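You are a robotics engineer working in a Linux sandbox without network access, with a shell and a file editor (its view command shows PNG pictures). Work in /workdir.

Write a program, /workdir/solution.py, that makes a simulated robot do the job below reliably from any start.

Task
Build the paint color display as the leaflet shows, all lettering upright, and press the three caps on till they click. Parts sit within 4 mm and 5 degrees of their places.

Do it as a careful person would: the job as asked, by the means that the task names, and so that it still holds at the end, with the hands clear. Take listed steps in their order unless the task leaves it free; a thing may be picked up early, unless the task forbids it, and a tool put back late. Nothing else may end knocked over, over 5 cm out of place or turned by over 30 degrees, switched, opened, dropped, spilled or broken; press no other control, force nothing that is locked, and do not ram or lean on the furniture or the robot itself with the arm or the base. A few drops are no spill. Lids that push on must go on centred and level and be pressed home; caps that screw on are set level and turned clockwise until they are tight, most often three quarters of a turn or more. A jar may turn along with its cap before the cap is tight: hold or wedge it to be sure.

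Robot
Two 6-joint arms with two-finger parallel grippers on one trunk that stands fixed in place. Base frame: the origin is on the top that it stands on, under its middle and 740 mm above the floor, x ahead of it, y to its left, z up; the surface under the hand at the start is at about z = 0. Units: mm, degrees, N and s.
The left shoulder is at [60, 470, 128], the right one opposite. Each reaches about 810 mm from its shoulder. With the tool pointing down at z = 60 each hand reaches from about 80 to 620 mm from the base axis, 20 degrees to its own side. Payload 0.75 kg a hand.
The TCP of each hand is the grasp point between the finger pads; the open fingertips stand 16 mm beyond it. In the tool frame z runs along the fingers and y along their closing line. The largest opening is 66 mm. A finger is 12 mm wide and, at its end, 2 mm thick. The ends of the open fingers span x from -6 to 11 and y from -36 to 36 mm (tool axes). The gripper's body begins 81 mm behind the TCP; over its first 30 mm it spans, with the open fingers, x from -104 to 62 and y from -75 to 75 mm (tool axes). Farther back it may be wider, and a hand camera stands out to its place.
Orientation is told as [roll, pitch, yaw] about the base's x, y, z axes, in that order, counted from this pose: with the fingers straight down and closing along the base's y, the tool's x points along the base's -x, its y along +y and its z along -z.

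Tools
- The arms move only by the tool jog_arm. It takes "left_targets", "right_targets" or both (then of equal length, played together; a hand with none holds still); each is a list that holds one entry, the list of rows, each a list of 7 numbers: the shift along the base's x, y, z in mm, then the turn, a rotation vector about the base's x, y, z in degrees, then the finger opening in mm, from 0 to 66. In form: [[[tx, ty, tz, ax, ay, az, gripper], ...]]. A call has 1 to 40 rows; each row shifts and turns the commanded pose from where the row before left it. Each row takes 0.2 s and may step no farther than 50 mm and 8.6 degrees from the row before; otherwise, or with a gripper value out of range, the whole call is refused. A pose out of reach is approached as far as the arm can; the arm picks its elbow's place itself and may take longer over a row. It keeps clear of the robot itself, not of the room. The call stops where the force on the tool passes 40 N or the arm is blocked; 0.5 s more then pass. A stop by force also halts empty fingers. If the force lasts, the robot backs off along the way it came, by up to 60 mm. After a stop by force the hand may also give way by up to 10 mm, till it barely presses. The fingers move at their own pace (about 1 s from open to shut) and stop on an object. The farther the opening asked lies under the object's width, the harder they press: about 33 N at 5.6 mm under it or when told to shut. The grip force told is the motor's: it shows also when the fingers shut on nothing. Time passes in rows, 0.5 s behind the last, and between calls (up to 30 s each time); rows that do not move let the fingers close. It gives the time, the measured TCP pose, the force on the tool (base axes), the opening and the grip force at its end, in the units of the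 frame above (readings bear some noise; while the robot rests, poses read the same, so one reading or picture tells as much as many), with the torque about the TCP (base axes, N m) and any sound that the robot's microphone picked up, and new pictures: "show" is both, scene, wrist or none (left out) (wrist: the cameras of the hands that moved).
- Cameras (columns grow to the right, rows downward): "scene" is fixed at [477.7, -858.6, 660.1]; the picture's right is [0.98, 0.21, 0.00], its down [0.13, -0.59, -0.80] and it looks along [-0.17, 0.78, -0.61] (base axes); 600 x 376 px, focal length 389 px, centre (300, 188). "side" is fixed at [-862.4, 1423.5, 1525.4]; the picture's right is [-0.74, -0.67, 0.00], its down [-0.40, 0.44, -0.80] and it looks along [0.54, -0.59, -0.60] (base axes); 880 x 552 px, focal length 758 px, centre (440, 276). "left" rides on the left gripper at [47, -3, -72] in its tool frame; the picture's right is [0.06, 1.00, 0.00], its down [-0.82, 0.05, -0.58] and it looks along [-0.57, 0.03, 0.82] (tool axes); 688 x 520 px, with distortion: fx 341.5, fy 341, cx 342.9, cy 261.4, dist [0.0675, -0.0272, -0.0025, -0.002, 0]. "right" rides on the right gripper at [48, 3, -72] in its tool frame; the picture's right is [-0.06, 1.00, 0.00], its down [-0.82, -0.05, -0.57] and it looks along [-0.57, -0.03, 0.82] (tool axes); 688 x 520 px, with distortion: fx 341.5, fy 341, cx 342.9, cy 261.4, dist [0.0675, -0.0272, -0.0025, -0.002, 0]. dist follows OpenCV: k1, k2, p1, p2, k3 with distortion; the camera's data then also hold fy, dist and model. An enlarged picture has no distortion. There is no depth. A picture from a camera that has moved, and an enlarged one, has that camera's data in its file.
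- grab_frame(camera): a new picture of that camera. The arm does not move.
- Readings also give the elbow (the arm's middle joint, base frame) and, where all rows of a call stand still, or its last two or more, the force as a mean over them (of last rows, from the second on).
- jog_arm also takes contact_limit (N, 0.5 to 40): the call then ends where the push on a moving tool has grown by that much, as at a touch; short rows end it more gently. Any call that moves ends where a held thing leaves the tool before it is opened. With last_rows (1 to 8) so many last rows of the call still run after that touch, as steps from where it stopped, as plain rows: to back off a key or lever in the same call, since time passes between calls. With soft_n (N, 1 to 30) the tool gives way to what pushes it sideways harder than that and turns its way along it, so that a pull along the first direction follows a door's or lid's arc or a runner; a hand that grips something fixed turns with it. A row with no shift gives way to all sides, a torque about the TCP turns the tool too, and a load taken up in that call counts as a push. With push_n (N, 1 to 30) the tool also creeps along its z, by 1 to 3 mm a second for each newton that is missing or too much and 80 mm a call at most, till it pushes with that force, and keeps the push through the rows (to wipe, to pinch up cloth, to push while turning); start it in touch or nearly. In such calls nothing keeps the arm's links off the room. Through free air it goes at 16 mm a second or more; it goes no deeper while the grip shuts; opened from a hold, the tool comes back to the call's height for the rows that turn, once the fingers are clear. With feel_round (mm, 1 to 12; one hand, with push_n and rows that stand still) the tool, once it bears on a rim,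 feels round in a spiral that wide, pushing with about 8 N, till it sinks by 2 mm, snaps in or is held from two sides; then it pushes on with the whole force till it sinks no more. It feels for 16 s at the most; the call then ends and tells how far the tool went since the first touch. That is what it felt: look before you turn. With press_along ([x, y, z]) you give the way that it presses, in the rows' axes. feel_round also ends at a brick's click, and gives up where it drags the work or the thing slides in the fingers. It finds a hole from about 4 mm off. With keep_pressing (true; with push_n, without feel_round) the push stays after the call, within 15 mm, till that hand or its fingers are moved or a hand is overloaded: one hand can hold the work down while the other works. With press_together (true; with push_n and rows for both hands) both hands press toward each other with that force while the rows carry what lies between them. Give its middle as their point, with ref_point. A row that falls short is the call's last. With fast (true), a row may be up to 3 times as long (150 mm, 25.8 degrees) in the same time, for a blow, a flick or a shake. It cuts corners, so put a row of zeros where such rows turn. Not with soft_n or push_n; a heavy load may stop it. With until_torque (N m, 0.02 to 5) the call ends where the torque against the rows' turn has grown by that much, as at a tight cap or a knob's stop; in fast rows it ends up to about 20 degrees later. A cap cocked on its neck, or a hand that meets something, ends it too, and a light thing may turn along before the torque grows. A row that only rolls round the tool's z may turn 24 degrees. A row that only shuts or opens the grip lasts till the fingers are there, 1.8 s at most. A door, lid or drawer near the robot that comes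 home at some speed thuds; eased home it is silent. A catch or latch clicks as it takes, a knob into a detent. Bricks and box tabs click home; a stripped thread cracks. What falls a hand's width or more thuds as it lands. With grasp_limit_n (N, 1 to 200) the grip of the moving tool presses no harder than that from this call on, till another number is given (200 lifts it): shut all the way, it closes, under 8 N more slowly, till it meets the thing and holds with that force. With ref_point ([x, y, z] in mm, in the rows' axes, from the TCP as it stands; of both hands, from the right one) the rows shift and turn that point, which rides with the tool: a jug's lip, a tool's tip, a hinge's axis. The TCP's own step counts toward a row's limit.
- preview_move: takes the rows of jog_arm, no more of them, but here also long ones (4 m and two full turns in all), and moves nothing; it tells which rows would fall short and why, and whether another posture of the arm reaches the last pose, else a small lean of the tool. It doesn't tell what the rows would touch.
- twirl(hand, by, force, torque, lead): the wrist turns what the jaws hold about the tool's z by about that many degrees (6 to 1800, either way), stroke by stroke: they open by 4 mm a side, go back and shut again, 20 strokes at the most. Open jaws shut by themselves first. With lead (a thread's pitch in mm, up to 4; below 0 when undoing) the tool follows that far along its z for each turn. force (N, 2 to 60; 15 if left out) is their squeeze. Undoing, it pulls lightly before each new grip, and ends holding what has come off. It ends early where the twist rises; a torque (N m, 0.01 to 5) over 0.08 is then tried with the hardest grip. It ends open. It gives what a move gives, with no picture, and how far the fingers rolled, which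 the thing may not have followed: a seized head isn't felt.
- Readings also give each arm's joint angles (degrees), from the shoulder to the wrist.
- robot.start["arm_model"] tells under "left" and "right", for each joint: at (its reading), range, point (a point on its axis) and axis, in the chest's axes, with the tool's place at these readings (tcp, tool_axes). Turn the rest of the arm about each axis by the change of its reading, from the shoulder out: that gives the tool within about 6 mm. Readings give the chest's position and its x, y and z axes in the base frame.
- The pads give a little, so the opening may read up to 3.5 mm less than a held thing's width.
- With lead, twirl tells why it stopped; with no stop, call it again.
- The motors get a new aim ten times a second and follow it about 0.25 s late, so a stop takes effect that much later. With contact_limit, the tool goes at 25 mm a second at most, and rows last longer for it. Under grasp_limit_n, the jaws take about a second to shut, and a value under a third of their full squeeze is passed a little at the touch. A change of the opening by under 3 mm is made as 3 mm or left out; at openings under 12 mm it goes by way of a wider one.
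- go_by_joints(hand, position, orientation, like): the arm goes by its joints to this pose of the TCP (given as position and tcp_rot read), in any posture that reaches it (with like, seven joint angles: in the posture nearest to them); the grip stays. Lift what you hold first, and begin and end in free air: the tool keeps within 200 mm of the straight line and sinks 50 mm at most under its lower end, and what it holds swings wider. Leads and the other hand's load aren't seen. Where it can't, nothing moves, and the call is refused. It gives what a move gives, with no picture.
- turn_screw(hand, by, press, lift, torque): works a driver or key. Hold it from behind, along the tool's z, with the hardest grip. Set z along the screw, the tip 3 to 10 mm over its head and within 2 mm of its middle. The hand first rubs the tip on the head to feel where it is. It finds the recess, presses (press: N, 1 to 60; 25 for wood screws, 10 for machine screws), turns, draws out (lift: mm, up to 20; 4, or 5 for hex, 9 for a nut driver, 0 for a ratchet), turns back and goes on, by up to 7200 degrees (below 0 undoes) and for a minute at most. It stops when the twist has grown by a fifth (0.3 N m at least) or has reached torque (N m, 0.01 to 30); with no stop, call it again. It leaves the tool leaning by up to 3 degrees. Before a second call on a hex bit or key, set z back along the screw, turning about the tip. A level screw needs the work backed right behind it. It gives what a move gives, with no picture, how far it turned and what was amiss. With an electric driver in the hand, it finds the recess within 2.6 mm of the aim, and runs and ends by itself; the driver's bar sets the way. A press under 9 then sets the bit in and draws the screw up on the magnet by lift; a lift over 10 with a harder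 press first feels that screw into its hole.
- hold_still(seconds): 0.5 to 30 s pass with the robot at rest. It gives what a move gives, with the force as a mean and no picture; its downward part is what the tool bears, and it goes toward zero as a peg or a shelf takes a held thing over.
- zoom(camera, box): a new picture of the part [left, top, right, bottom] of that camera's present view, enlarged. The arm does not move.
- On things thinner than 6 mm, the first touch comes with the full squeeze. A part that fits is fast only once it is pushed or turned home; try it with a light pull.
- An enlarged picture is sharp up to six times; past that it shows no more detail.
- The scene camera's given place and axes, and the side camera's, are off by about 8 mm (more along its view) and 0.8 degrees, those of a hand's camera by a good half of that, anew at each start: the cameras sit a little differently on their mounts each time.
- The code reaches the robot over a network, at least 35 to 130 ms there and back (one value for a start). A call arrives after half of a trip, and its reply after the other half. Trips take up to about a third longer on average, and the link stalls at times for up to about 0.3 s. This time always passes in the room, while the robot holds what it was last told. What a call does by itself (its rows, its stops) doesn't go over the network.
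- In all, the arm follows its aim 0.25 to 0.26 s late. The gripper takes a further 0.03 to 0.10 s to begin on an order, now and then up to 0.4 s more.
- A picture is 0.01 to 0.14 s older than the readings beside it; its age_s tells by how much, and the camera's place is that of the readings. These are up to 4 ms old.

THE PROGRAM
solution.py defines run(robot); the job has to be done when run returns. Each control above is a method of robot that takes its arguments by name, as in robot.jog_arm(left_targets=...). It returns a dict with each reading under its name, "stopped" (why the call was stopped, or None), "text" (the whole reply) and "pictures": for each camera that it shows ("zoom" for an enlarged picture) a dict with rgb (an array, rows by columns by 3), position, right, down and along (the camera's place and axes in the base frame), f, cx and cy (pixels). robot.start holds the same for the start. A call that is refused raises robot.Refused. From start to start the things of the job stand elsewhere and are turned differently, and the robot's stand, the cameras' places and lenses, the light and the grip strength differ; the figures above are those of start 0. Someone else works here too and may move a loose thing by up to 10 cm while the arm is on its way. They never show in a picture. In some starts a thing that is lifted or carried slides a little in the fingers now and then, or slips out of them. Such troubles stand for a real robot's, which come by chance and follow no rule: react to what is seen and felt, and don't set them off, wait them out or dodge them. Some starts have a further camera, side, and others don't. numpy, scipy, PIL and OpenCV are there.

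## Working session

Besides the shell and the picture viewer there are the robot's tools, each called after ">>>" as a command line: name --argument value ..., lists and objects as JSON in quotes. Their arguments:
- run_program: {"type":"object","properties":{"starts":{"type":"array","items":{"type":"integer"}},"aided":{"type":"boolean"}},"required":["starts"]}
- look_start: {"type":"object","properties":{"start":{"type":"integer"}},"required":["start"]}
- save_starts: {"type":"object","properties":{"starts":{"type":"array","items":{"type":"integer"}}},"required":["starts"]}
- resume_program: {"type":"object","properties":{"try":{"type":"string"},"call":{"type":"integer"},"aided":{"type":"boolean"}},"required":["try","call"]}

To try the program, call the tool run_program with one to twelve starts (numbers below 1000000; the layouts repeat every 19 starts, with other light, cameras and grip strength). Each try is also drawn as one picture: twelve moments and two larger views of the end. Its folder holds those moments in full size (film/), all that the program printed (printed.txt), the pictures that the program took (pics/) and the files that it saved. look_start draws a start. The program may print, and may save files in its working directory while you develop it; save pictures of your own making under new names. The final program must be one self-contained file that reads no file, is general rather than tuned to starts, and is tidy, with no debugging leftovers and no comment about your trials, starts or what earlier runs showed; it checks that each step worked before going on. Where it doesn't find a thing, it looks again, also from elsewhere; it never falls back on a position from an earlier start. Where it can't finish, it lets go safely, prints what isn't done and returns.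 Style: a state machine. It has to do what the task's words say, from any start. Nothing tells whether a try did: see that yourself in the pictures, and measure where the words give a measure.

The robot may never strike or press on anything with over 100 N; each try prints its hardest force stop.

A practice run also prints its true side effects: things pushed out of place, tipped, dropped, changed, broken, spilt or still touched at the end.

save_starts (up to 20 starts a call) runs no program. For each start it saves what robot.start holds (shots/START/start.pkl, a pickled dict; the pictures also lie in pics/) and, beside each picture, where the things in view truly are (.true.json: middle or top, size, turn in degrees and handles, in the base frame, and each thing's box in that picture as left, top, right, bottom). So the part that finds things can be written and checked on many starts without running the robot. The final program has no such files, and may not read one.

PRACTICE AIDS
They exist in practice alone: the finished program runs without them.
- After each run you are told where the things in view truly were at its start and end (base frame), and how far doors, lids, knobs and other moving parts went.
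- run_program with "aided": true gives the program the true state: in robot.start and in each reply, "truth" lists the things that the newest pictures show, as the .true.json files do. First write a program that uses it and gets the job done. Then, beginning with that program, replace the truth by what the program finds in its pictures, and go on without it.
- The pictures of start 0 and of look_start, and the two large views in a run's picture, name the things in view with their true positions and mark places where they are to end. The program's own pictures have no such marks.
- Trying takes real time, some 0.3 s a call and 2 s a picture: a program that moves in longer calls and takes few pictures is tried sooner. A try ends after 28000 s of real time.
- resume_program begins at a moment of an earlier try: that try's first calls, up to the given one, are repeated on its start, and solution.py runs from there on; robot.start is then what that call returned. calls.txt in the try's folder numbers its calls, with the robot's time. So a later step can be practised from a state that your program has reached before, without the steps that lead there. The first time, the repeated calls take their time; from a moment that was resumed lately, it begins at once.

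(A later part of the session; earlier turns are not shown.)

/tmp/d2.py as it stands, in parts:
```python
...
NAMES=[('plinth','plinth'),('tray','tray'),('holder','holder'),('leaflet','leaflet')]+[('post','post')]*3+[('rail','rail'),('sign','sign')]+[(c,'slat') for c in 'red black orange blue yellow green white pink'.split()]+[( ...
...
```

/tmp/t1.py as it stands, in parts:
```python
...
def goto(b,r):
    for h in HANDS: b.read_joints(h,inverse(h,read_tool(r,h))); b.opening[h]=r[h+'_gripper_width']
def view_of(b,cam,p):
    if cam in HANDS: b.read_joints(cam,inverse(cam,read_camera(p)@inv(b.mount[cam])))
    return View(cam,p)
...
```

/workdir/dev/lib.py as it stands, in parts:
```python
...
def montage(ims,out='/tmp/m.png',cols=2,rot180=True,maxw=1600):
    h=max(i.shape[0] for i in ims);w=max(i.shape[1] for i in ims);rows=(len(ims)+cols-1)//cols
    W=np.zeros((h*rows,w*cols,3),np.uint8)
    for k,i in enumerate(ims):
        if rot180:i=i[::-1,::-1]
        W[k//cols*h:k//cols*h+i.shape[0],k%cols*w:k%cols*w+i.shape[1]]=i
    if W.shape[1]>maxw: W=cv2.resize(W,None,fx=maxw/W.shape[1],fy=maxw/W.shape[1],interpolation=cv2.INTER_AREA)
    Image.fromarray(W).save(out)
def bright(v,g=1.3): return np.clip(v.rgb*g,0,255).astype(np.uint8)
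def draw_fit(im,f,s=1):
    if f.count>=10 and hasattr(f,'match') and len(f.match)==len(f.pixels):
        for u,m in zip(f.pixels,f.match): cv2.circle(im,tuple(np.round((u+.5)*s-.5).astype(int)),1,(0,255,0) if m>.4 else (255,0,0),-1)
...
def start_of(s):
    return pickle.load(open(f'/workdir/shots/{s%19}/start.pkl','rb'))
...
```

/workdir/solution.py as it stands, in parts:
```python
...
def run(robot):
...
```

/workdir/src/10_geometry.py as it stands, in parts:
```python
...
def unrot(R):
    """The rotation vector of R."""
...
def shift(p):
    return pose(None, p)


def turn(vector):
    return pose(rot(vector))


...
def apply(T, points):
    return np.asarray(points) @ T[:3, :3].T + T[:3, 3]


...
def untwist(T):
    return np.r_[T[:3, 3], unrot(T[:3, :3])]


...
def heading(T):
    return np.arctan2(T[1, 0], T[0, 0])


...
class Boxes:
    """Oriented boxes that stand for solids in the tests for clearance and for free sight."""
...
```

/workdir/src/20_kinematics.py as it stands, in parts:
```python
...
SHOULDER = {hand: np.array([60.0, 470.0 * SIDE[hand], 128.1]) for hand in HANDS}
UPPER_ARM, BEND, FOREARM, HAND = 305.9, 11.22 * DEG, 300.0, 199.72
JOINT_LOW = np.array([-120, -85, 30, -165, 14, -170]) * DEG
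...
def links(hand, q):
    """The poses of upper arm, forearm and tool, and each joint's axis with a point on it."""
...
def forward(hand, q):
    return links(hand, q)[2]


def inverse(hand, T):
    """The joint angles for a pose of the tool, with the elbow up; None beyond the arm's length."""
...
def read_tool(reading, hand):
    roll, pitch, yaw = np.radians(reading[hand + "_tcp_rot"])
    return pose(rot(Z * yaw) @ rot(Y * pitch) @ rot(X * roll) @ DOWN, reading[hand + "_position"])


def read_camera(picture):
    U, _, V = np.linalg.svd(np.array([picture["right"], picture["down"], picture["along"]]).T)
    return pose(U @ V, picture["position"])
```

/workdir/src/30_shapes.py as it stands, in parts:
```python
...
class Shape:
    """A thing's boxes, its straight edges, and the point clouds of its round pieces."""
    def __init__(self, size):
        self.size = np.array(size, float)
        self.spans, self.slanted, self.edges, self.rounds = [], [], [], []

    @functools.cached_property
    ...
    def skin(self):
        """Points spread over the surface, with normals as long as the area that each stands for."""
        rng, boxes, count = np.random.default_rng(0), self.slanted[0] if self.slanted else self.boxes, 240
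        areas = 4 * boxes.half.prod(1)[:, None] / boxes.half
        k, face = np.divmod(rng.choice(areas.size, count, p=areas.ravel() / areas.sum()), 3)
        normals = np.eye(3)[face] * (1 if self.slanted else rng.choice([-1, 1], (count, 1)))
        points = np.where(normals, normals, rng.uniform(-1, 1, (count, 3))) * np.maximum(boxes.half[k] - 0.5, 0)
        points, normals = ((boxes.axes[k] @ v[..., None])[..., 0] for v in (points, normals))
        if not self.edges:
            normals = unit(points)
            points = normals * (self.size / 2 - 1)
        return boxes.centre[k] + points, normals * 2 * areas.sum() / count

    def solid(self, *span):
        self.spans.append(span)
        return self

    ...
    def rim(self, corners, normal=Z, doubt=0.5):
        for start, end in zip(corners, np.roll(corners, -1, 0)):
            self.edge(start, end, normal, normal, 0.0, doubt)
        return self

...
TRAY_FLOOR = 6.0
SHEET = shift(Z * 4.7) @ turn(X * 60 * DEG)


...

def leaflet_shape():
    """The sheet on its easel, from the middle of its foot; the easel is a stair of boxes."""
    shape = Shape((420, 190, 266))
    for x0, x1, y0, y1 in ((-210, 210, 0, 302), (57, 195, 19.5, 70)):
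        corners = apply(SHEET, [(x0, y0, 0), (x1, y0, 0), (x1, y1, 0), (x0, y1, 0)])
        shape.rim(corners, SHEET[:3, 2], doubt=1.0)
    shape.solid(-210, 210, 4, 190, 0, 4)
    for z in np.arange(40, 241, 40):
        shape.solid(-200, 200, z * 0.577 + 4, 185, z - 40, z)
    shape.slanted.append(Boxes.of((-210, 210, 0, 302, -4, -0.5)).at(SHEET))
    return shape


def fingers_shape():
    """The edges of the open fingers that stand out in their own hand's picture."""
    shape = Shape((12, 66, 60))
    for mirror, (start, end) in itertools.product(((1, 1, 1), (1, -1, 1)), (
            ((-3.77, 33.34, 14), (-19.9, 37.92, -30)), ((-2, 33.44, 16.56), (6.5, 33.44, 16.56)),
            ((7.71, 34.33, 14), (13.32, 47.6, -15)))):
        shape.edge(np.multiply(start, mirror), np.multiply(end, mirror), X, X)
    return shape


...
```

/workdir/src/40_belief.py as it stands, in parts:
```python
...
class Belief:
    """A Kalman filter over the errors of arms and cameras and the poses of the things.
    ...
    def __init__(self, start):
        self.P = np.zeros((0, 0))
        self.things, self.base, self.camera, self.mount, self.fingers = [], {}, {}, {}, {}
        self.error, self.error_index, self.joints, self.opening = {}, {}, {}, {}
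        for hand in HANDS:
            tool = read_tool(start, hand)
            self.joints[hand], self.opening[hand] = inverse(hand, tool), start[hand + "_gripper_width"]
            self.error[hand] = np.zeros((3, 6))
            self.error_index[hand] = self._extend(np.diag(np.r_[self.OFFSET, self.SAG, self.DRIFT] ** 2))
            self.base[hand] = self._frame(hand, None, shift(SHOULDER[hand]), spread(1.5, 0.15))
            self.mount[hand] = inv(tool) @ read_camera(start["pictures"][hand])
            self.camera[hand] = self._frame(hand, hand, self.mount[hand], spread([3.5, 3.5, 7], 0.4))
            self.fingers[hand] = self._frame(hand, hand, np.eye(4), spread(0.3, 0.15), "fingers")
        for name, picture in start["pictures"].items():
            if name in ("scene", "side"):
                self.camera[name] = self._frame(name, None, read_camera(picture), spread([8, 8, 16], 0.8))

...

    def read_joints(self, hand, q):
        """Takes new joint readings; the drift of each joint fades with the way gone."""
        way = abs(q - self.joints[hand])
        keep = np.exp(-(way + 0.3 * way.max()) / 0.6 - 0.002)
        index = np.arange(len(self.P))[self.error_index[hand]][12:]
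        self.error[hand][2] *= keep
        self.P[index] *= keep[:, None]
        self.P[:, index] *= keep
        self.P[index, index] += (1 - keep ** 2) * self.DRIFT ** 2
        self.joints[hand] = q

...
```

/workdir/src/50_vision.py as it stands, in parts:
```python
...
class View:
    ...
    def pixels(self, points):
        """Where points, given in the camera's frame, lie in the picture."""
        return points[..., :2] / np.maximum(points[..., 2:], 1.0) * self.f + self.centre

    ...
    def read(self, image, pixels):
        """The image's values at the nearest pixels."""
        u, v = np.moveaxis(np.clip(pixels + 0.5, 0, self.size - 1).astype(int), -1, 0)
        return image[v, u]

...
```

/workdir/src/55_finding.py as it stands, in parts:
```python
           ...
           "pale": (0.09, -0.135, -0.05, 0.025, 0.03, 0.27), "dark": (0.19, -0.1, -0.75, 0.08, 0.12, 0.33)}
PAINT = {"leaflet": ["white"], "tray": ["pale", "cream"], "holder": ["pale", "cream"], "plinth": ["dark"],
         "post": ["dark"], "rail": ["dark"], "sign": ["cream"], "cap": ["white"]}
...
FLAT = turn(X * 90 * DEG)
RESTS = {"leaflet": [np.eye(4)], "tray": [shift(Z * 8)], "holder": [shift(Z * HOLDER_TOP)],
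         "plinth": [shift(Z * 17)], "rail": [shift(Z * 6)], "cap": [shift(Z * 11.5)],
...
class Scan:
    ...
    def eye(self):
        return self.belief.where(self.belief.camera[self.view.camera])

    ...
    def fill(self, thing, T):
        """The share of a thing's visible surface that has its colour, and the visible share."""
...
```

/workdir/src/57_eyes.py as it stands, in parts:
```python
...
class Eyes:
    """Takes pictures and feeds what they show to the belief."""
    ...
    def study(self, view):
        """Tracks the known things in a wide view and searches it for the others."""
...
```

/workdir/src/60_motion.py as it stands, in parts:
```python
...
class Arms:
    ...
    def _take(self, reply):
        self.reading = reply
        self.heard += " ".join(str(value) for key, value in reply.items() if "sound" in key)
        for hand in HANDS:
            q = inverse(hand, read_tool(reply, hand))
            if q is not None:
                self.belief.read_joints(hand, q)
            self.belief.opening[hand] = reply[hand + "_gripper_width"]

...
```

View /tmp/m.png

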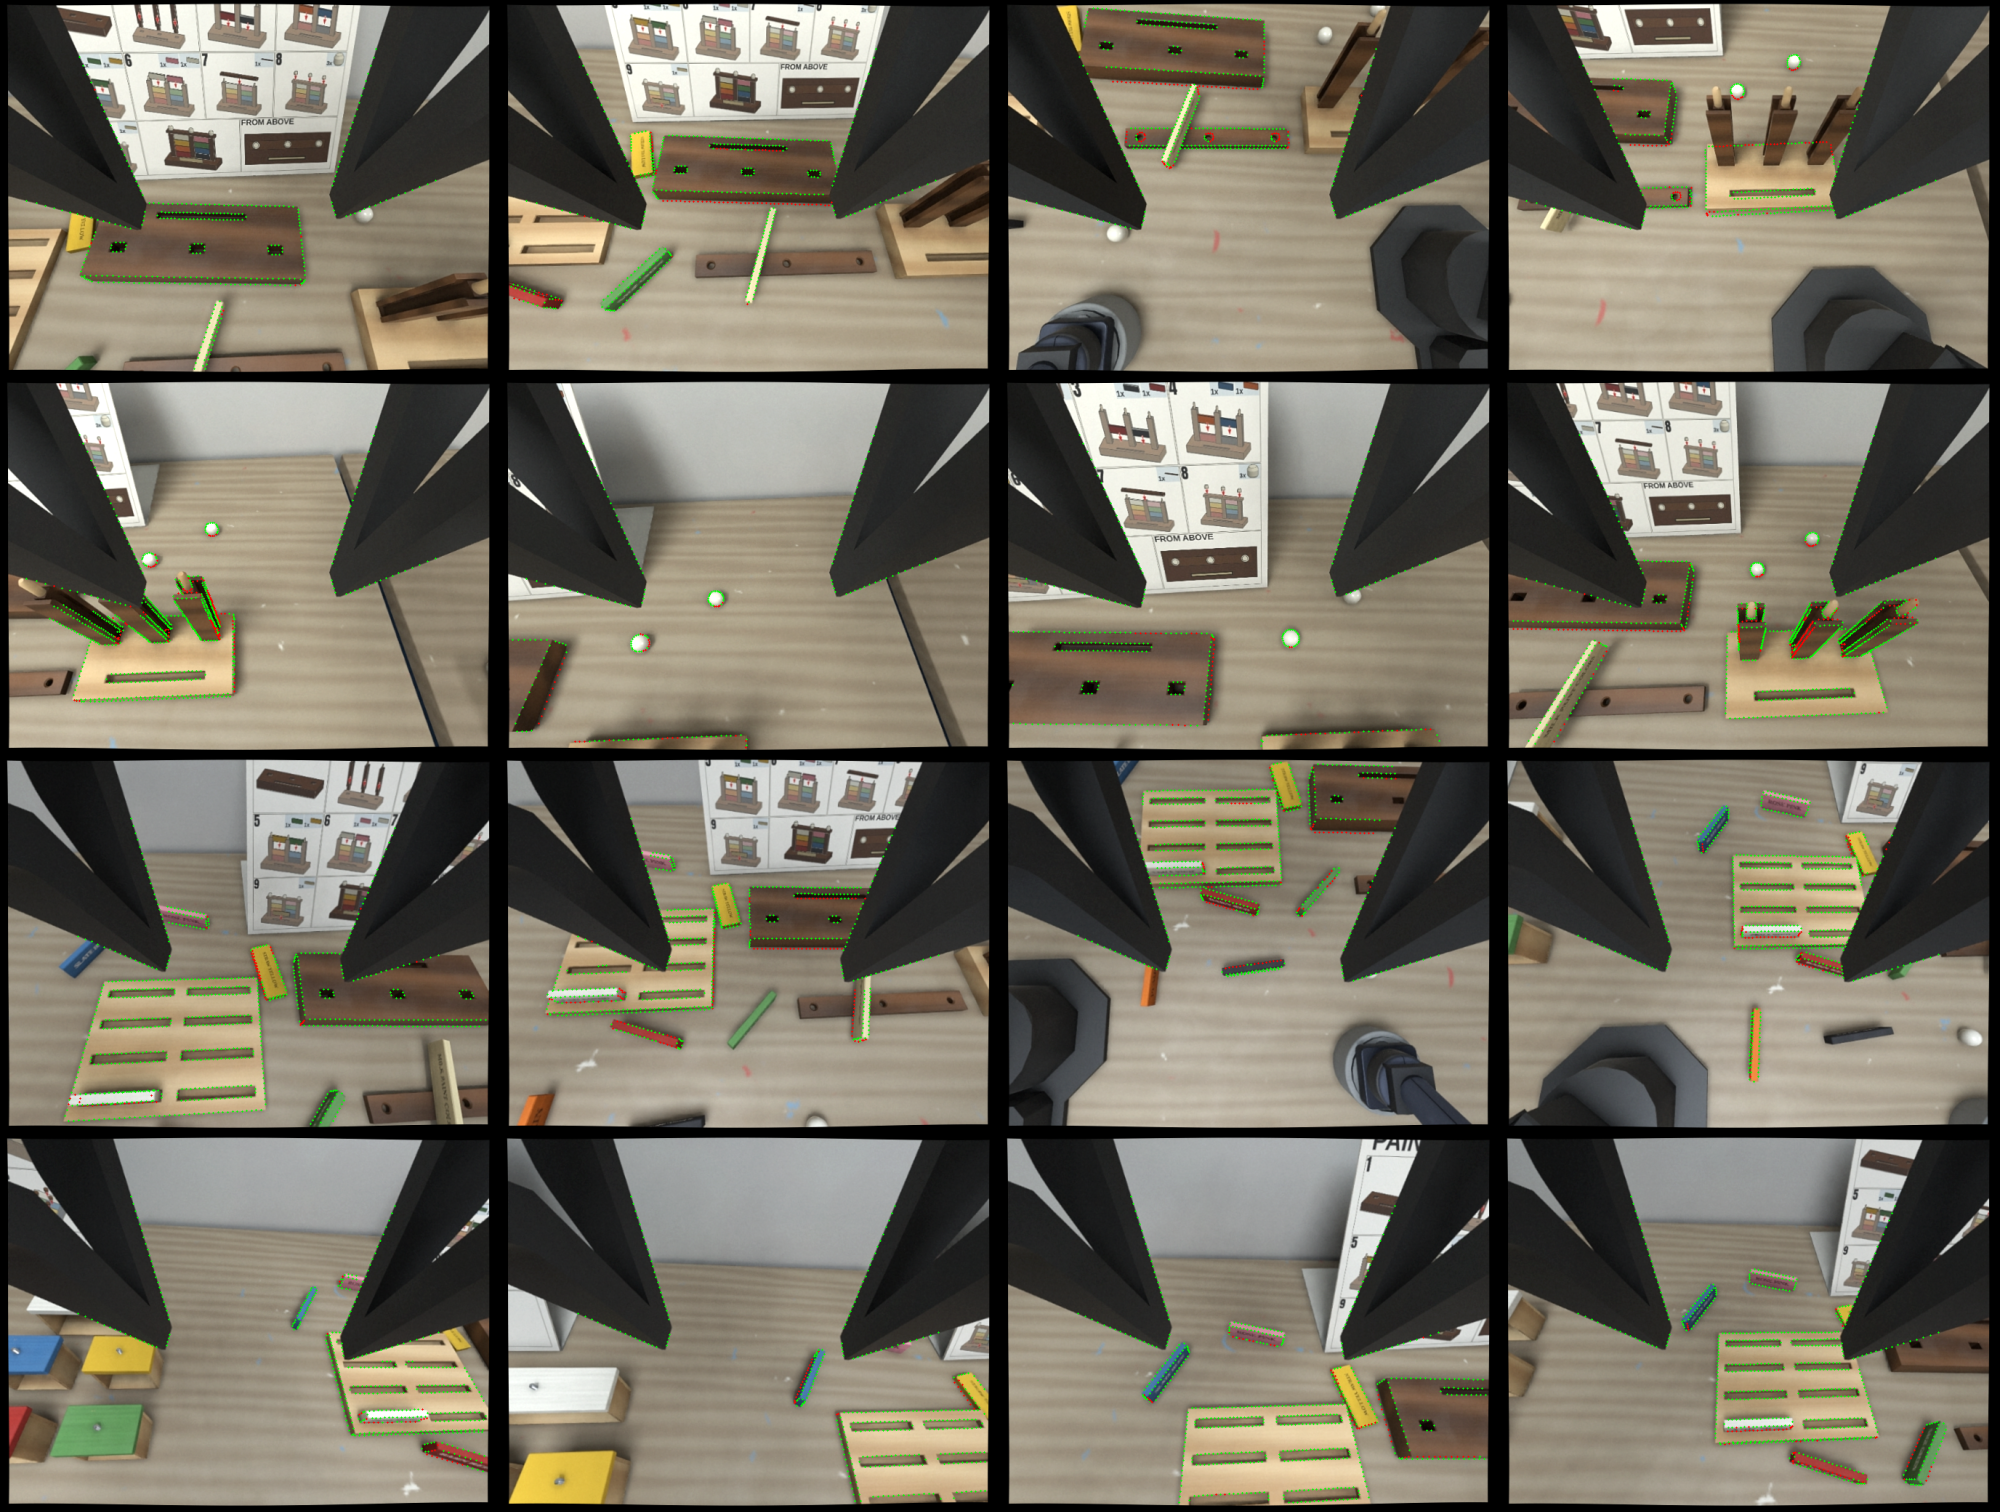

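```bash
cd /workdir; cat > /tmp/d3.py <<'E'
import sys; sys.path.insert(0,'/tmp')
from d2 import *
s=int(sys.argv[1]); kind=sys.argv[2]
L=pickle.load(open(f'/workdir/runs/008_start{s}/survey.pkl','rb'))
b=Belief(start_of(s)); ims=[]; eyes=Eyes(None,b)
for n,k in NAMES: b.add(n,k)
st=Eyes._started; cur=[]
def started(self,scan,thing,seen):
    fit=Fit(self.belief,scan.view,thing); fit.run(inv(scan.eye)@seen); P=scan.eye@fit.pose
    if thing.name==kind: cur.append(fit); print('  ',seen[:3,3].round(),round(heading(seen)/DEG),'->',P[:3,3].round(),round(heading(P)/DEG),fit.count,round(fit.support,2),round(fit.surprise,1),np.round(scan.fill(thing,P),2))
    return st(self,scan,thing,seen)
Eyes._started=started
for i,(cam,p,r,t) in enumerate(L[:16]):
    goto(b,r); v=view_of(b,cam,p); cur.clear(); print(i); eyes.study(v); im=bright(v,1.1)
    for f in cur: draw_fit(im,f)
    if cur: ims.append(im)
montage(ims[:9],cols=3,maxw=1800)
E
python /tmp/d3.py 12 cap; python /tmp/d3.py 12 leaflet
```

```text
0
   [524. -13.  30.] 118 -> [532.  -2.  12.] 112 23 0.26 0.2 [1. 1.]
   [524. -13.  30.] 118 -> [532.  -2.  12.] 112 23 0.26 0.2 [1. 1.]
   [524. -13.  30.] 118 -> [532.  -2.  12.] 112 23 0.26 0.2 [1. 1.]
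1
   [525.   9.  28.] 96 -> [544.   7.  12.] 98 20 0.28 0.1 [1. 1.]
   [610.  97.  11.] -54 -> [609.  99.  12.] -59 18 0.36 0.2 [0.69 1.  ]
   [525.   9.  28.] 96 -> [544.   7.  12.] 98 20 0.28 0.1 [1. 1.]
   [610.  97.  11.] -54 -> [609.  99.  12.] -59 18 0.36 0.2 [0.69 1.  ]
   [525.   9.  28.] 96 -> [544.   7.  12.] 98 20 0.28 0.1 [1. 1.]
   [610.  97.  11.] -54 -> [609.  99.  12.] -59 18 0.36 0.2 [0.69 1.  ]
2
   [ 434. -319.   28.] 54 -> [ 448. -326.   11.] 43 20 0.58 0.4 [0.99 1.  ]
   [ 434. -319.   28.] 54 -> [ 448. -326.   11.] 43 20 0.58 0.4 [0.99 1.  ]
   [ 434. -319.   28.] 54 -> [ 448. -326.   11.] 43 20 0.58 0.4 [0.99 1.  ]
3
   [ 538. -118.   26.] 117 -> [ 544. -106.   12.] 117 18 0.23 0.2 [0.89 1.  ]
   [ 435. -325.   29.] 84 -> [ 447. -326.   11.] 85 22 0.66 0.0 [0.99 1.  ]
   [ 498. -423.   26.] 124 -> [ 510. -428.   11.] 118 20 0.66 0.2 [0.99 1.  ]
   [ 522. -120.   27.] 116 -> [ 535. -111.   11.] 110 18 0.25 0.2 [1. 1.]
   [ 497. -423.   27.] 66 -> [ 510. -428.   11.] 62 20 0.66 0.2 [1. 1.]
   [ 517. -125.   27.] 116 -> [ 535. -111.   11.] 118 18 0.32 0.1 [1. 1.]
   [ 504. -425.   20.] 53 -> [ 510. -428.   11.] 63 3 0.0 0.3 [1.   0.42]
4
5
   [ 661. -294.   27.] 122 -> [ 664. -288.   12.] 120 20 0.18 0.2 [1. 1.]
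6
   [ 528. -287.   32.] 58 -> [ 540. -289.   11.] 64 25 0.31 0.2 [0.99 1.  ]
7
   [ 503. -421.   24.] 126 -> [ 511. -427.   11.] 120 5 0.0 0.2 [1.   0.38]
   [ 522. -264.   29.] 81 -> [ 541. -266.   11.] 77 21 0.23 0.2 [0.85 1.  ]
8
   [518. -28.  30.] 51 -> [532. -33.  11.] 57 22 0.22 0.2 [1. 1.]
9
   [ 521. -140.   27.] 58 -> [ 539. -156.   12.] 52 18 0.32 0.2 [0.94 1.  ]
10
11
   [ 58. 383.  35.] -179 -> [ 57. 378.  12.] -175 17 0.21 0.2 [1. 1.]
   [126.  -1.  26.] 12 -> [125. -14.  11.] 16 20 0.51 0.2 [0.9 1. ]
   [543. 109.  27.] 59 -> [555.  95.  11.] 68 17 0.3 0.3 [1. 1.]
12
13
14
   [531. 116.  31.] 48 -> [539.  99.  12.] 57 17 0.33 0.3 [1. 1.]
15
0
1
2
3
4
5
6
7
8
9
10
11
12
13
14
15Traceback (most recent call last):
  File "/tmp/d3.py", line 17, in <module>
    montage(ims[:9],cols=3,maxw=1800)
    ~~~~~~~^^^^^^^^^^^^^^^^^^^^^^^^^^
  File "/workdir/dev/lib.py", line 7, in montage
    h=max(i.shape[0] for i in ims);w=max(i.shape[1] for i in ims);rows=(len(ims)+cols-1)//cols
ValueError: max() iterable argument is empty
```

View /tmp/m.png

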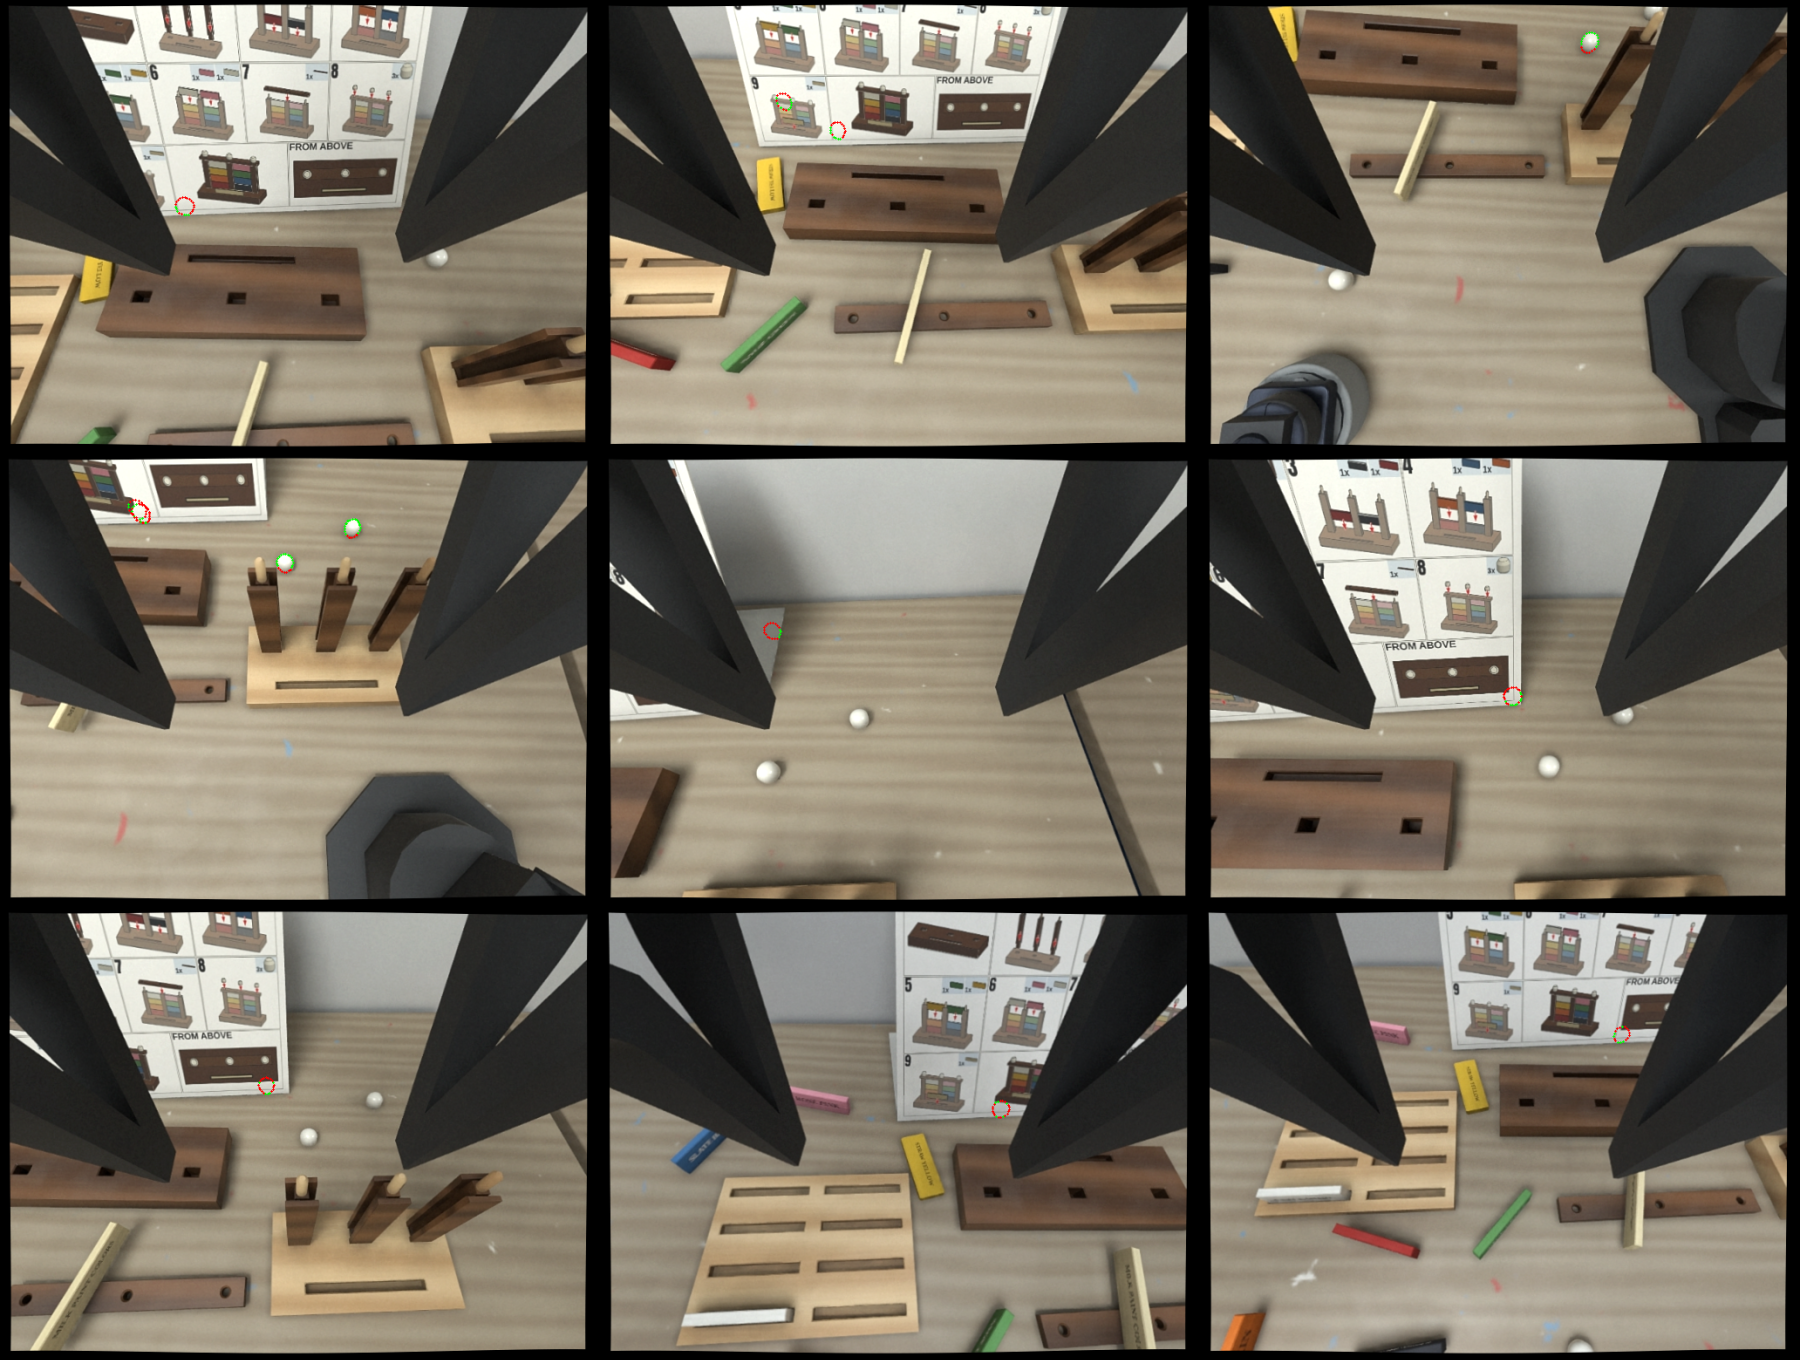

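```bash
cd /workdir; python - <<'E'
s=open('src/30_shapes.py').read()
s=s.replace("self.spans, self.slanted, self.edges, self.rounds = [], [], [], []","self.spans, self.slanted, self.edges, self.rounds = [], [], [], []\n        self.mark = None")
s=s.replace("self.slanted[0] if self.slanted else self.boxes, 240","self.mark or self.boxes, 240")
s=s.replace("(1 if self.slanted else rng.choice","(1 if self.mark else rng.choice")
s=s.replace("SHEET = shift(Z * 4.7) @ turn(X * 60 * DEG)\n","SHEET, PLAN_HEIGHT = turn(X * 60 * DEG), 43.5\n")
old=s[s.index('def leaflet_shape'):s.index('def fingers_shape')]
new='''def leaflet_shape():
    """The sheet on its easel, from the middle of its dark plan view, by which it is found."""
    shape = Shape((138, 25, 44))
    for x0, x1, y0, y1 in ((-336, 84, -44.7, 257.3), (-69, 69, -25.2, 25.2)):
        corners = apply(SHEET, [(x0, y0, 0), (x1, y0, 0), (x1, y1, 0), (x0, y1, 0)])
        shape.rim(corners, SHEET[:3, 2], doubt=1.0)
    shape.solid(-336, 84, -18, 168, -PLAN_HEIGHT, 4 - PLAN_HEIGHT)
    for z in np.arange(0, 201, 40):
        shape.solid(-326, 74, z * 0.577 + 6, 163, z - 40, z)
    shape.slanted.append(Boxes.of((-336, 84, -44.7, 257.3, -4, -0.5)).at(SHEET))
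    shape.mark = Boxes.of((-69, 69, -25.2, 25.2, -0.1, 0.1)).at(SHEET)
    return shape


'''
s=s.replace(old,new)
open('src/30_shapes.py','w').write(s)
s=open('src/55_finding.py').read()
s=s.replace('"leaflet": ["white"]','"leaflet": ["dark"]').replace('"leaflet": [np.eye(4)]','"leaflet": [shift(Z * PLAN_HEIGHT)]')
open('src/55_finding.py','w').write(s)
s=open('src/20_kinematics.py').read()
s=s.replace("305.9, 11.22 * DEG, 300.0, 199.72","305.9, 11.216 * DEG, 299.83, 199.8")
s=s.replace('''def read_camera(picture):''','''def read_joints(reading, hand):
    """The joint angles that agree best with their rounded readings and with the tool's."""
    q = np.radians(reading[hand + "_joint angles"])[[0, 1, 3, 4, 5, 6]]
    q[[0, 3, 5]] *= -SIDE[hand]
    _, _, tool, axes, points = links(hand, q)
    T, scale = read_tool(reading, hand), 0.6 * DEG
    J = np.c_[np.cross(axes, tool[:3, 3] - points) * scale, axes].T
    miss = np.r_[(T[:3, 3] - tool[:3, 3]) * scale, unrot(T[:3, :3] @ tool[:3, :3].T)]
    return q + np.linalg.solve(J.T @ J + np.eye(6), J.T @ miss)


def read_camera(picture):''')
open('src/20_kinematics.py','w').write(s)
s=open('src/40_belief.py').read()
s=s.replace('inverse(hand, tool), start[hand + "_gripper_width"]','read_joints(start, hand), start[hand + "_gripper_width"]').replace("def read_joints(self","def take_joints(self")
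open('src/40_belief.py','w').write(s)
s=open('src/60_motion.py').read()
s=s.replace('''            q = inverse(hand, read_tool(reply, hand))
            if q is not None:
                self.belief.read_joints(hand, q)
''','''            self.belief.take_joints(hand, read_joints(reply, hand))
''')
open('src/60_motion.py','w').write(s)
E
sed -i 's/b.read_joints(/b.take_joints(/g' /tmp/t1.py
cat > /tmp/j1.py <<'E'
import sys; sys.path.insert(0,'/tmp')
from t1 import *
E=[]
for s in (1,5,6,8,12):
  for cam,p,r,t in pickle.load(open(f'/workdir/runs/008_start{s}/survey.pkl','rb')):
    for h in HANDS:
        q=read_joints(r,h); E.append(np.r_[(q-inverse(h,read_tool(r,h)))/DEG,untwist(inv(forward(h,q))@read_tool(r,h))*[1,1,1,57,57,57]])
print(np.mean(E,0),np.std(E,0),np.abs(E).max(0),sep='\n')
E
python /tmp/j1.py; python /tmp/d2.py "[1,5,6,8,12,13,15,16,104,218]"
```

```text
[-0.   -0.01  0.01  0.    0.   -0.   -0.02  0.    0.    0.   -0.01 -0.  ]
[0.02 0.03 0.04 0.03 0.04 0.04 0.02 0.03 0.02 0.03 0.03 0.03]
[0.06 0.11 0.18 0.08 0.16 0.1  0.08 0.08 0.07 0.08 0.07 0.06]
1 9s plinth [ 7.1 -4.5  0.3] -1.1 up1.00 | tray@[367. 267.   8.] -91 | holder@[ 359. -344.   14.] -83 | leaflet@[ 552. -192.   44.] -90 | post [ 4.4 -4.  -0.5] -1.3 up1.00 | post [ 2.9 -4.6 -0.2] -1.6 up1.00 | post [ 1.5 -4.  -0.1] -1.2 up1.00 | rail [ 8.  -5.6 -0.2] -0.9 up1.00 | sign [ 3.9 -2.3  0.1] -1.5 up0.99 | red [11.3 -7.6  0.9] -1.1 up1.00 | black [14.8 -2.4  1.2] -1.4 up1.00 | orange [ 9.6 -2.   0.8] -1.1 up1.00 | blue [ 9.  -0.7  0.3] -0.9 up1.00 | yellow [14.8 -6.4  1.1] -1.1 up1.00 | green [13.  -3.1  1. ] -0.9 up1.00 | white [11.9 -5.6  0.9] -1.4 up1.00 | pink [13.7  0.7 -3.7] -1.1 up1.00 | cap [ 7.  -0.6 -0.6] -29.8 up1.00 | cap@[ 245. -371.   11.] 8 | cap MISSING
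5 7s plinth [1.6 2.9 0.1] 0.2 up1.00 | tray@[353. 184.   8.] 90 | holder@[ 458. -417.   14.] -95 | leaflet@[ 568. -251.   44.] -91 | post [ 3.7  3.4 -0.7] 0.2 up1.00 | post [ 4.4  3.7 -0.4] 0.7 up1.00 | post [ 5.5  2.7 -0.7] 1.2 up1.00 | sign [ 2.8 -4.2 -4.9] 0.7 up0.04 | red [-2.8  3.8 -0.2] 0.2 up1.00 | black [-1.1  4.   0.6] 0.2 up1.00 | orange [-1.8  3.8  1.1] 1.2 up1.00 | blue MISSING | white [-2.6 -1.5 -0.8] 0.6 up1.00 | pink [-0.7  4.6  5.3] 0.4 up1.00 | cap [ 3.   0.5 -0.5] 87.8 up1.00 | cap@[ 347. -561.   12.] 74 | cap [ 5.8  2.1 -0.4] 44.0 up1.00
6 8s plinth [0.5 5.7 0.1] 0.2 up1.00 | tray@[352. 271.   8.] 91 | holder@[ 434. -337.   14.] -91 | leaflet@[ 548. -165.   44.] -92 | post [ 2.7  5.4 -0.4] 0.5 up1.00 | post [ 4.   5.4 -0.3] -0.1 up1.00 | post [ 4.5  5.  -0.3] 0.6 up1.00 | rail MISSING | sign [0.4 4.1 0.4] 0.7 up1.00 | red [-0.7  2.4 -2.2] 1.3 up1.00 | black [-25.7  -9.3   4.6] 0.8 up1.00 | orange [-4.5  1.5  1. ] 0.3 up1.00 | yellow [-9.1  4.   6.8] -1.5 up1.00 | green [-1.1  5.7  1.3] 1.1 up1.00 | white [-2.4  4.3  3.4] 1.3 up1.00 | pink [-3.8  2.1  7. ] 0.6 up1.00 | cap [ 1.6  3.  -0.4] 34.4 up1.00 | cap@[ 344. -431.   12.] 15 | cap [ 5.   7.6 -0.5] -78.8 up1.00
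8 11s plinth [0.5 5.  0.2] 0.7 up1.00 | tray@[353. 375.   8.] 90 | holder@[ 401. -257.   14.] -82 | leaflet@[570. -48.  44.] -88 | post [ 1.9  5.1 -0.7] -0.0 up1.00 | post [ 3.2  5.8 -0.4] 0.5 up1.00 | post [ 3.6  5.5 -0.4] -0.6 up1.00 | rail [ 4.3 13.6 -0.1] 0.4 up1.00 | sign [1.6 5.4 0.4] 0.5 up1.00 | red [ 0.6  4.2 -0.4] 0.2 up1.00 | black [ 3.4 16.5 -9.3] 1.5 up1.00 | orange [-3.8  4.5  1.5] 1.0 up1.00 | blue [-3.4  4.1  1. ] 1.1 up1.00 | yellow [-1.5  5.3  1.1] 1.0 up1.00 | green [-2.5  5.7  1.5] 1.4 up1.00 | white [-2.6  6.5 -2.2] -0.3 up1.00 | pink [-2.3  5.6  0.4] 0.7 up1.00 | cap@[ 280. -233.   12.] -22 | cap [ 3.3  3.6 -0.4] -58.1 up1.00 | cap [ 1.5  4.3 -0.5] 45.8 up1.00
12 10s plinth [-5.8 -1.6  0. ] -0.5 up1.00 | tray@[351. 219.   8.] -90 | holder@[ 289. -377.   14.] -90 | leaflet@[ 552. -218.   44.] -88 | post [-6.1 -1.6 -0.4] -0.1 up1.00 | post [-6.3 -1.8 -0.3] 0.0 up1.00 | post [-6.4 -2.2 -0.4] 0.1 up1.00 | rail [-5.2 10.4 -0. ] 0.0 up1.00 | sign [-5.4 -0.9  0.5] -0.1 up1.00 | red [-4.3 -0.2  1.4] -0.2 up1.00 | black [-4.6  0.4  1.1] -0.1 up1.00 | orange [-3.6  0.4 -0.1] -0.3 up1.00 | blue [-2.6 -1.3  1.5] -0.4 up1.00 | yellow [-3.7 -1.6 -0.4] -0.8 up-0.03 | green [-5.  -1.3  1. ] -0.4 up1.00 | white [-3.1 -0.8  1.2] -0.3 up1.00 | pink [-3.6 -2.4  0.4] 0.0 up1.00 | cap@[ 448. -329.   12.] 44 | cap [-6.7 -3.1 -0.4] -54.2 up1.00 | cap MISSING
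13 9s plinth [-3.2  1.1  0.5] -0.6 up1.00 | tray@[253. 272.   8.] -90 | holder@[ 348. -288.   14.] -102 | leaflet@[ 470. -180.   44.] -90 | post [-4.9  1.5 -0.2] -0.4 up1.00 | post [-4.8  1.   0. ] -0.6 up1.00 | post [-5.   1.7 -0. ] -0.1 up1.00 | rail MISSING | sign [-4.4  2.6 -0.3] -0.7 up1.00 | red [-1.3  0.5  2.2] -0.3 up1.00 | black [-1.7  0.4  1.9] -0.8 up1.00 | orange [-3.1  2.9  0.1] -0.4 up1.00 | blue [-3.2  0.9  1.1] -0.7 up1.00 | yellow [-2.8  3.   0.7] -0.3 up1.00 | green [-1.3  1.1  2.8] -0.3 up1.00 | white@[ 655. -344.    4.] -91 | pink [-1.6 -7.5  2.5] 0.0 up1.00 | cap [-2.8  3.  -0.6] 8.7 up1.00 | cap@[ 139. -341.   11.] -17 | cap [-5.1  0.9 -0.7] -10.8 up1.00
15 8s plinth [2.3 1.3 0.1] 0.2 up1.00 | tray@[358. 271.   8.] 90 | holder@[ 405. -288.   14.] -94 | leaflet@[572. -74.  44.] -89 | post [ 3.4  1.  -0.5] 0.7 up1.00 | post [ 3.3  1.2 -0.4] 0.6 up1.00 | post [ 2.9  1.1 -0.3] 0.6 up1.00 | rail MISSING | sign [3.6 1.  0.5] -0.0 up1.00 | red [3.4 1.1 0. ] -0.5 up-0.01 | black [2.5 1.6 0.5] 0.3 up1.00 | orange [ 3.1  1.8 -0.8] -0.2 up1.00 | blue [2.8 0.8 0.5] -0.1 up1.00 | yellow [2.9 1.6 0.4] 0.2 up1.00 | green [2.7 1.1 1.4] 0.2 up1.00 | white [2.8 1.4 1.2] 0.1 up1.00 | pink [2.7 1.7 0.6] 0.2 up1.00 | cap [ 2.5  0.6 -0.5] -19.4 up1.00 | cap [ 3.   0.4 -0.4] 76.6 up1.00 | cap@[ 319. -486.   12.] 108
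16 8s plinth [ 5.   1.4 -0.1] -0.3 up1.00 | tray@[310. 322.   8.] 90 | holder@[ 316. -287.   14.] -84 | leaflet@[ 532. -113.   44.] -90 | post [  6.6 -12.1  -0.3] -0.3 up1.00 | post [  6.1 -11.7  -0.4] -0.3 up1.00 | post [  6.7 -11.4  -0.4] -0.3 up1.00 | rail [5.1 1.3 0.2] -0.2 up1.00 | sign [4.5 0.7 1.4] -0.0 up0.01 | red [5.2 2.  0.1] 0.5 up1.00 | black [4.5 1.8 1.2] 0.2 up1.00 | orange [4.4 1.5 0.7] -0.1 up1.00 | blue [5.4 1.1 0.4] 0.1 up1.00 | yellow [5.1 1.4 1. ] -0.1 up1.00 | green [4.5 2.1 2.2] -0.2 up1.00 | white@[131. 398.  17.] -135 | pink [ 3.8  1.8 -1.3] 0.1 up1.00 | cap [ 4.6  0.4 -0.4] -6.3 up1.00 | cap@[  92. -215.   11.] -18 | cap [ 5.9  0.7 -0.3] -68.1 up1.00
104 8s plinth [-0.4  0.9  0.1] -0.7 up1.00 | tray@[247. 261.   8.] 92 | holder@[ 328. -287.   14.] -71 | leaflet@[ 463. -209.   44.] -89 | post [-2.9 -0.4 -0.8] -0.9 up1.00 | post [-4.5 -0.9 -0.4] -1.1 up1.00 | post [-5.1 -1.5 -0.3] -1.3 up1.00 | rail [-2.3  3.4  0.1] -1.1 up1.00 | sign [ 0.7 -4.2 16.9] -1.7 up1.00 | red [ 3.  -3.   0.6] -0.8 up1.00 | black MISSING | orange [3.8 0.7 0.9] -1.2 up1.00 | blue [4.7 0.1 2.7] -1.6 up1.00 | green [ 2.3 -1.1  1.2] -0.4 up1.00 | white@[ 652. -384.    6.] -91 | pink [ 3.5 -0.5  1.1] -0.6 up1.00 | cap [-4.3  3.8 -0.5] 65.8 up1.00 | cap [-6.1 -3.2 -0.3] 27.6 up1.00 | cap@[ 231. -485.   12.] 106
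218 8s plinth [-3.1  3.5  0.3] -0.4 up1.00 | tray@[243. 264.   8.] 92 | holder@[ 326. -284.   14.] -71 | leaflet@[ 461. -205.   44.] -89 | post [-4.6  2.5 -0.2] -0.6 up1.00 | post [-5.9  2.   0. ] -1.1 up1.00 | post [-6.3  1.5  0. ] -1.0 up1.00 | rail [-4.4  1.9 -0.5] -0.8 up1.00 | sign [-5.7  5.3  2. ] -1.3 up1.00 | black MISSING | orange [-1.6  3.9  1. ] -0.5 up1.00 | blue [0.1 3.2 1.6] -0.9 up1.00 | yellow [-3.   2.2  0.7] -0.3 up1.00 | green [ 1.7  3.6 -5.8] 0.1 up1.00 | white@[ 438. -223.   19.] 91 | pink [-1.   2.4  1.2] -0.5 up1.00 | cap [-6.2  5.2 -0.5] 15.4 up1.00 | cap [-7.7 -0.  -0.5] 26.8 up1.00 | cap@[ 230. -482.   12.] 4
```

```bash
cd /workdir; cat > /tmp/d3.py <<'E'
import sys; sys.path.insert(0,'/tmp')
from d2 import *
def crop(v,f,S=400):
    T=f.pose; c=v.pixels(T[:3,3]); r=max(v.f*f.thing.shape.size.max()*.62/T[2,3],25); s=S/(2*r)
    M=np.array([[s,0,-(c[0]-r)*s],[0,s,-(c[1]-r)*s]]); im=cv2.warpAffine(bright(v,1.2),M,(S,S),flags=cv2.INTER_CUBIC)
    if f.count>=10 and hasattr(f,'match') and len(f.match)==len(f.pixels):
        for u,m in zip(f.pixels,f.match): cv2.circle(im,tuple(np.round(M@[*u,1]).astype(int)),2,(0,255,0) if m>.4 else (255,0,0),-1)
    return np.ascontiguousarray(im[::-1,::-1])
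ims=[]; st=Eyes._started
for s,kind in eval(sys.argv[1]):
    L=pickle.load(open(f'/workdir/runs/008_start{s}/survey.pkl','rb'))
    b=Belief(start_of(s)); eyes=Eyes(None,b)
    for n,k in NAMES: b.add(n,k)
    def started(self,scan,thing,seen):
        if thing.name==kind:
            fit=Fit(self.belief,scan.view,thing); fit.run(inv(scan.eye)@seen); P=scan.eye@fit.pose; fl=scan.fill(thing,P)
            if fit.support>float(sys.argv[2]):
                im=crop(scan.view,fit); draw=(inv(scan.eye)@seen); 
                cv2.putText(im,f'{s} v{i} {kind} {fit.support:.2f} s{fit.surprise:.1f} f{fl[0]:.2f}/{fl[1]:.2f}',(4,14),0,.5,(0,0,255),2)
                cv2.putText(im,f'{untwist(inv(draw)@fit.pose)[:3].round()}',(4,34),0,.5,(0,0,255),2); ims.append(im)
        return st(self,scan,thing,seen)
    Eyes._started=started
    for i,(cam,p,r,t) in enumerate(L[:16]):
        goto(b,r); v=view_of(b,cam,p); eyes.study(v)
print(len(ims)); montage(ims[:20],cols=5,maxw=2000,rot180=False)
E
python /tmp/d3.py "[(12,'rail'),(8,'rail'),(16,'holder'),(6,'rail'),(13,'rail'),(15,'rail')]" .36
```

```text
16
```

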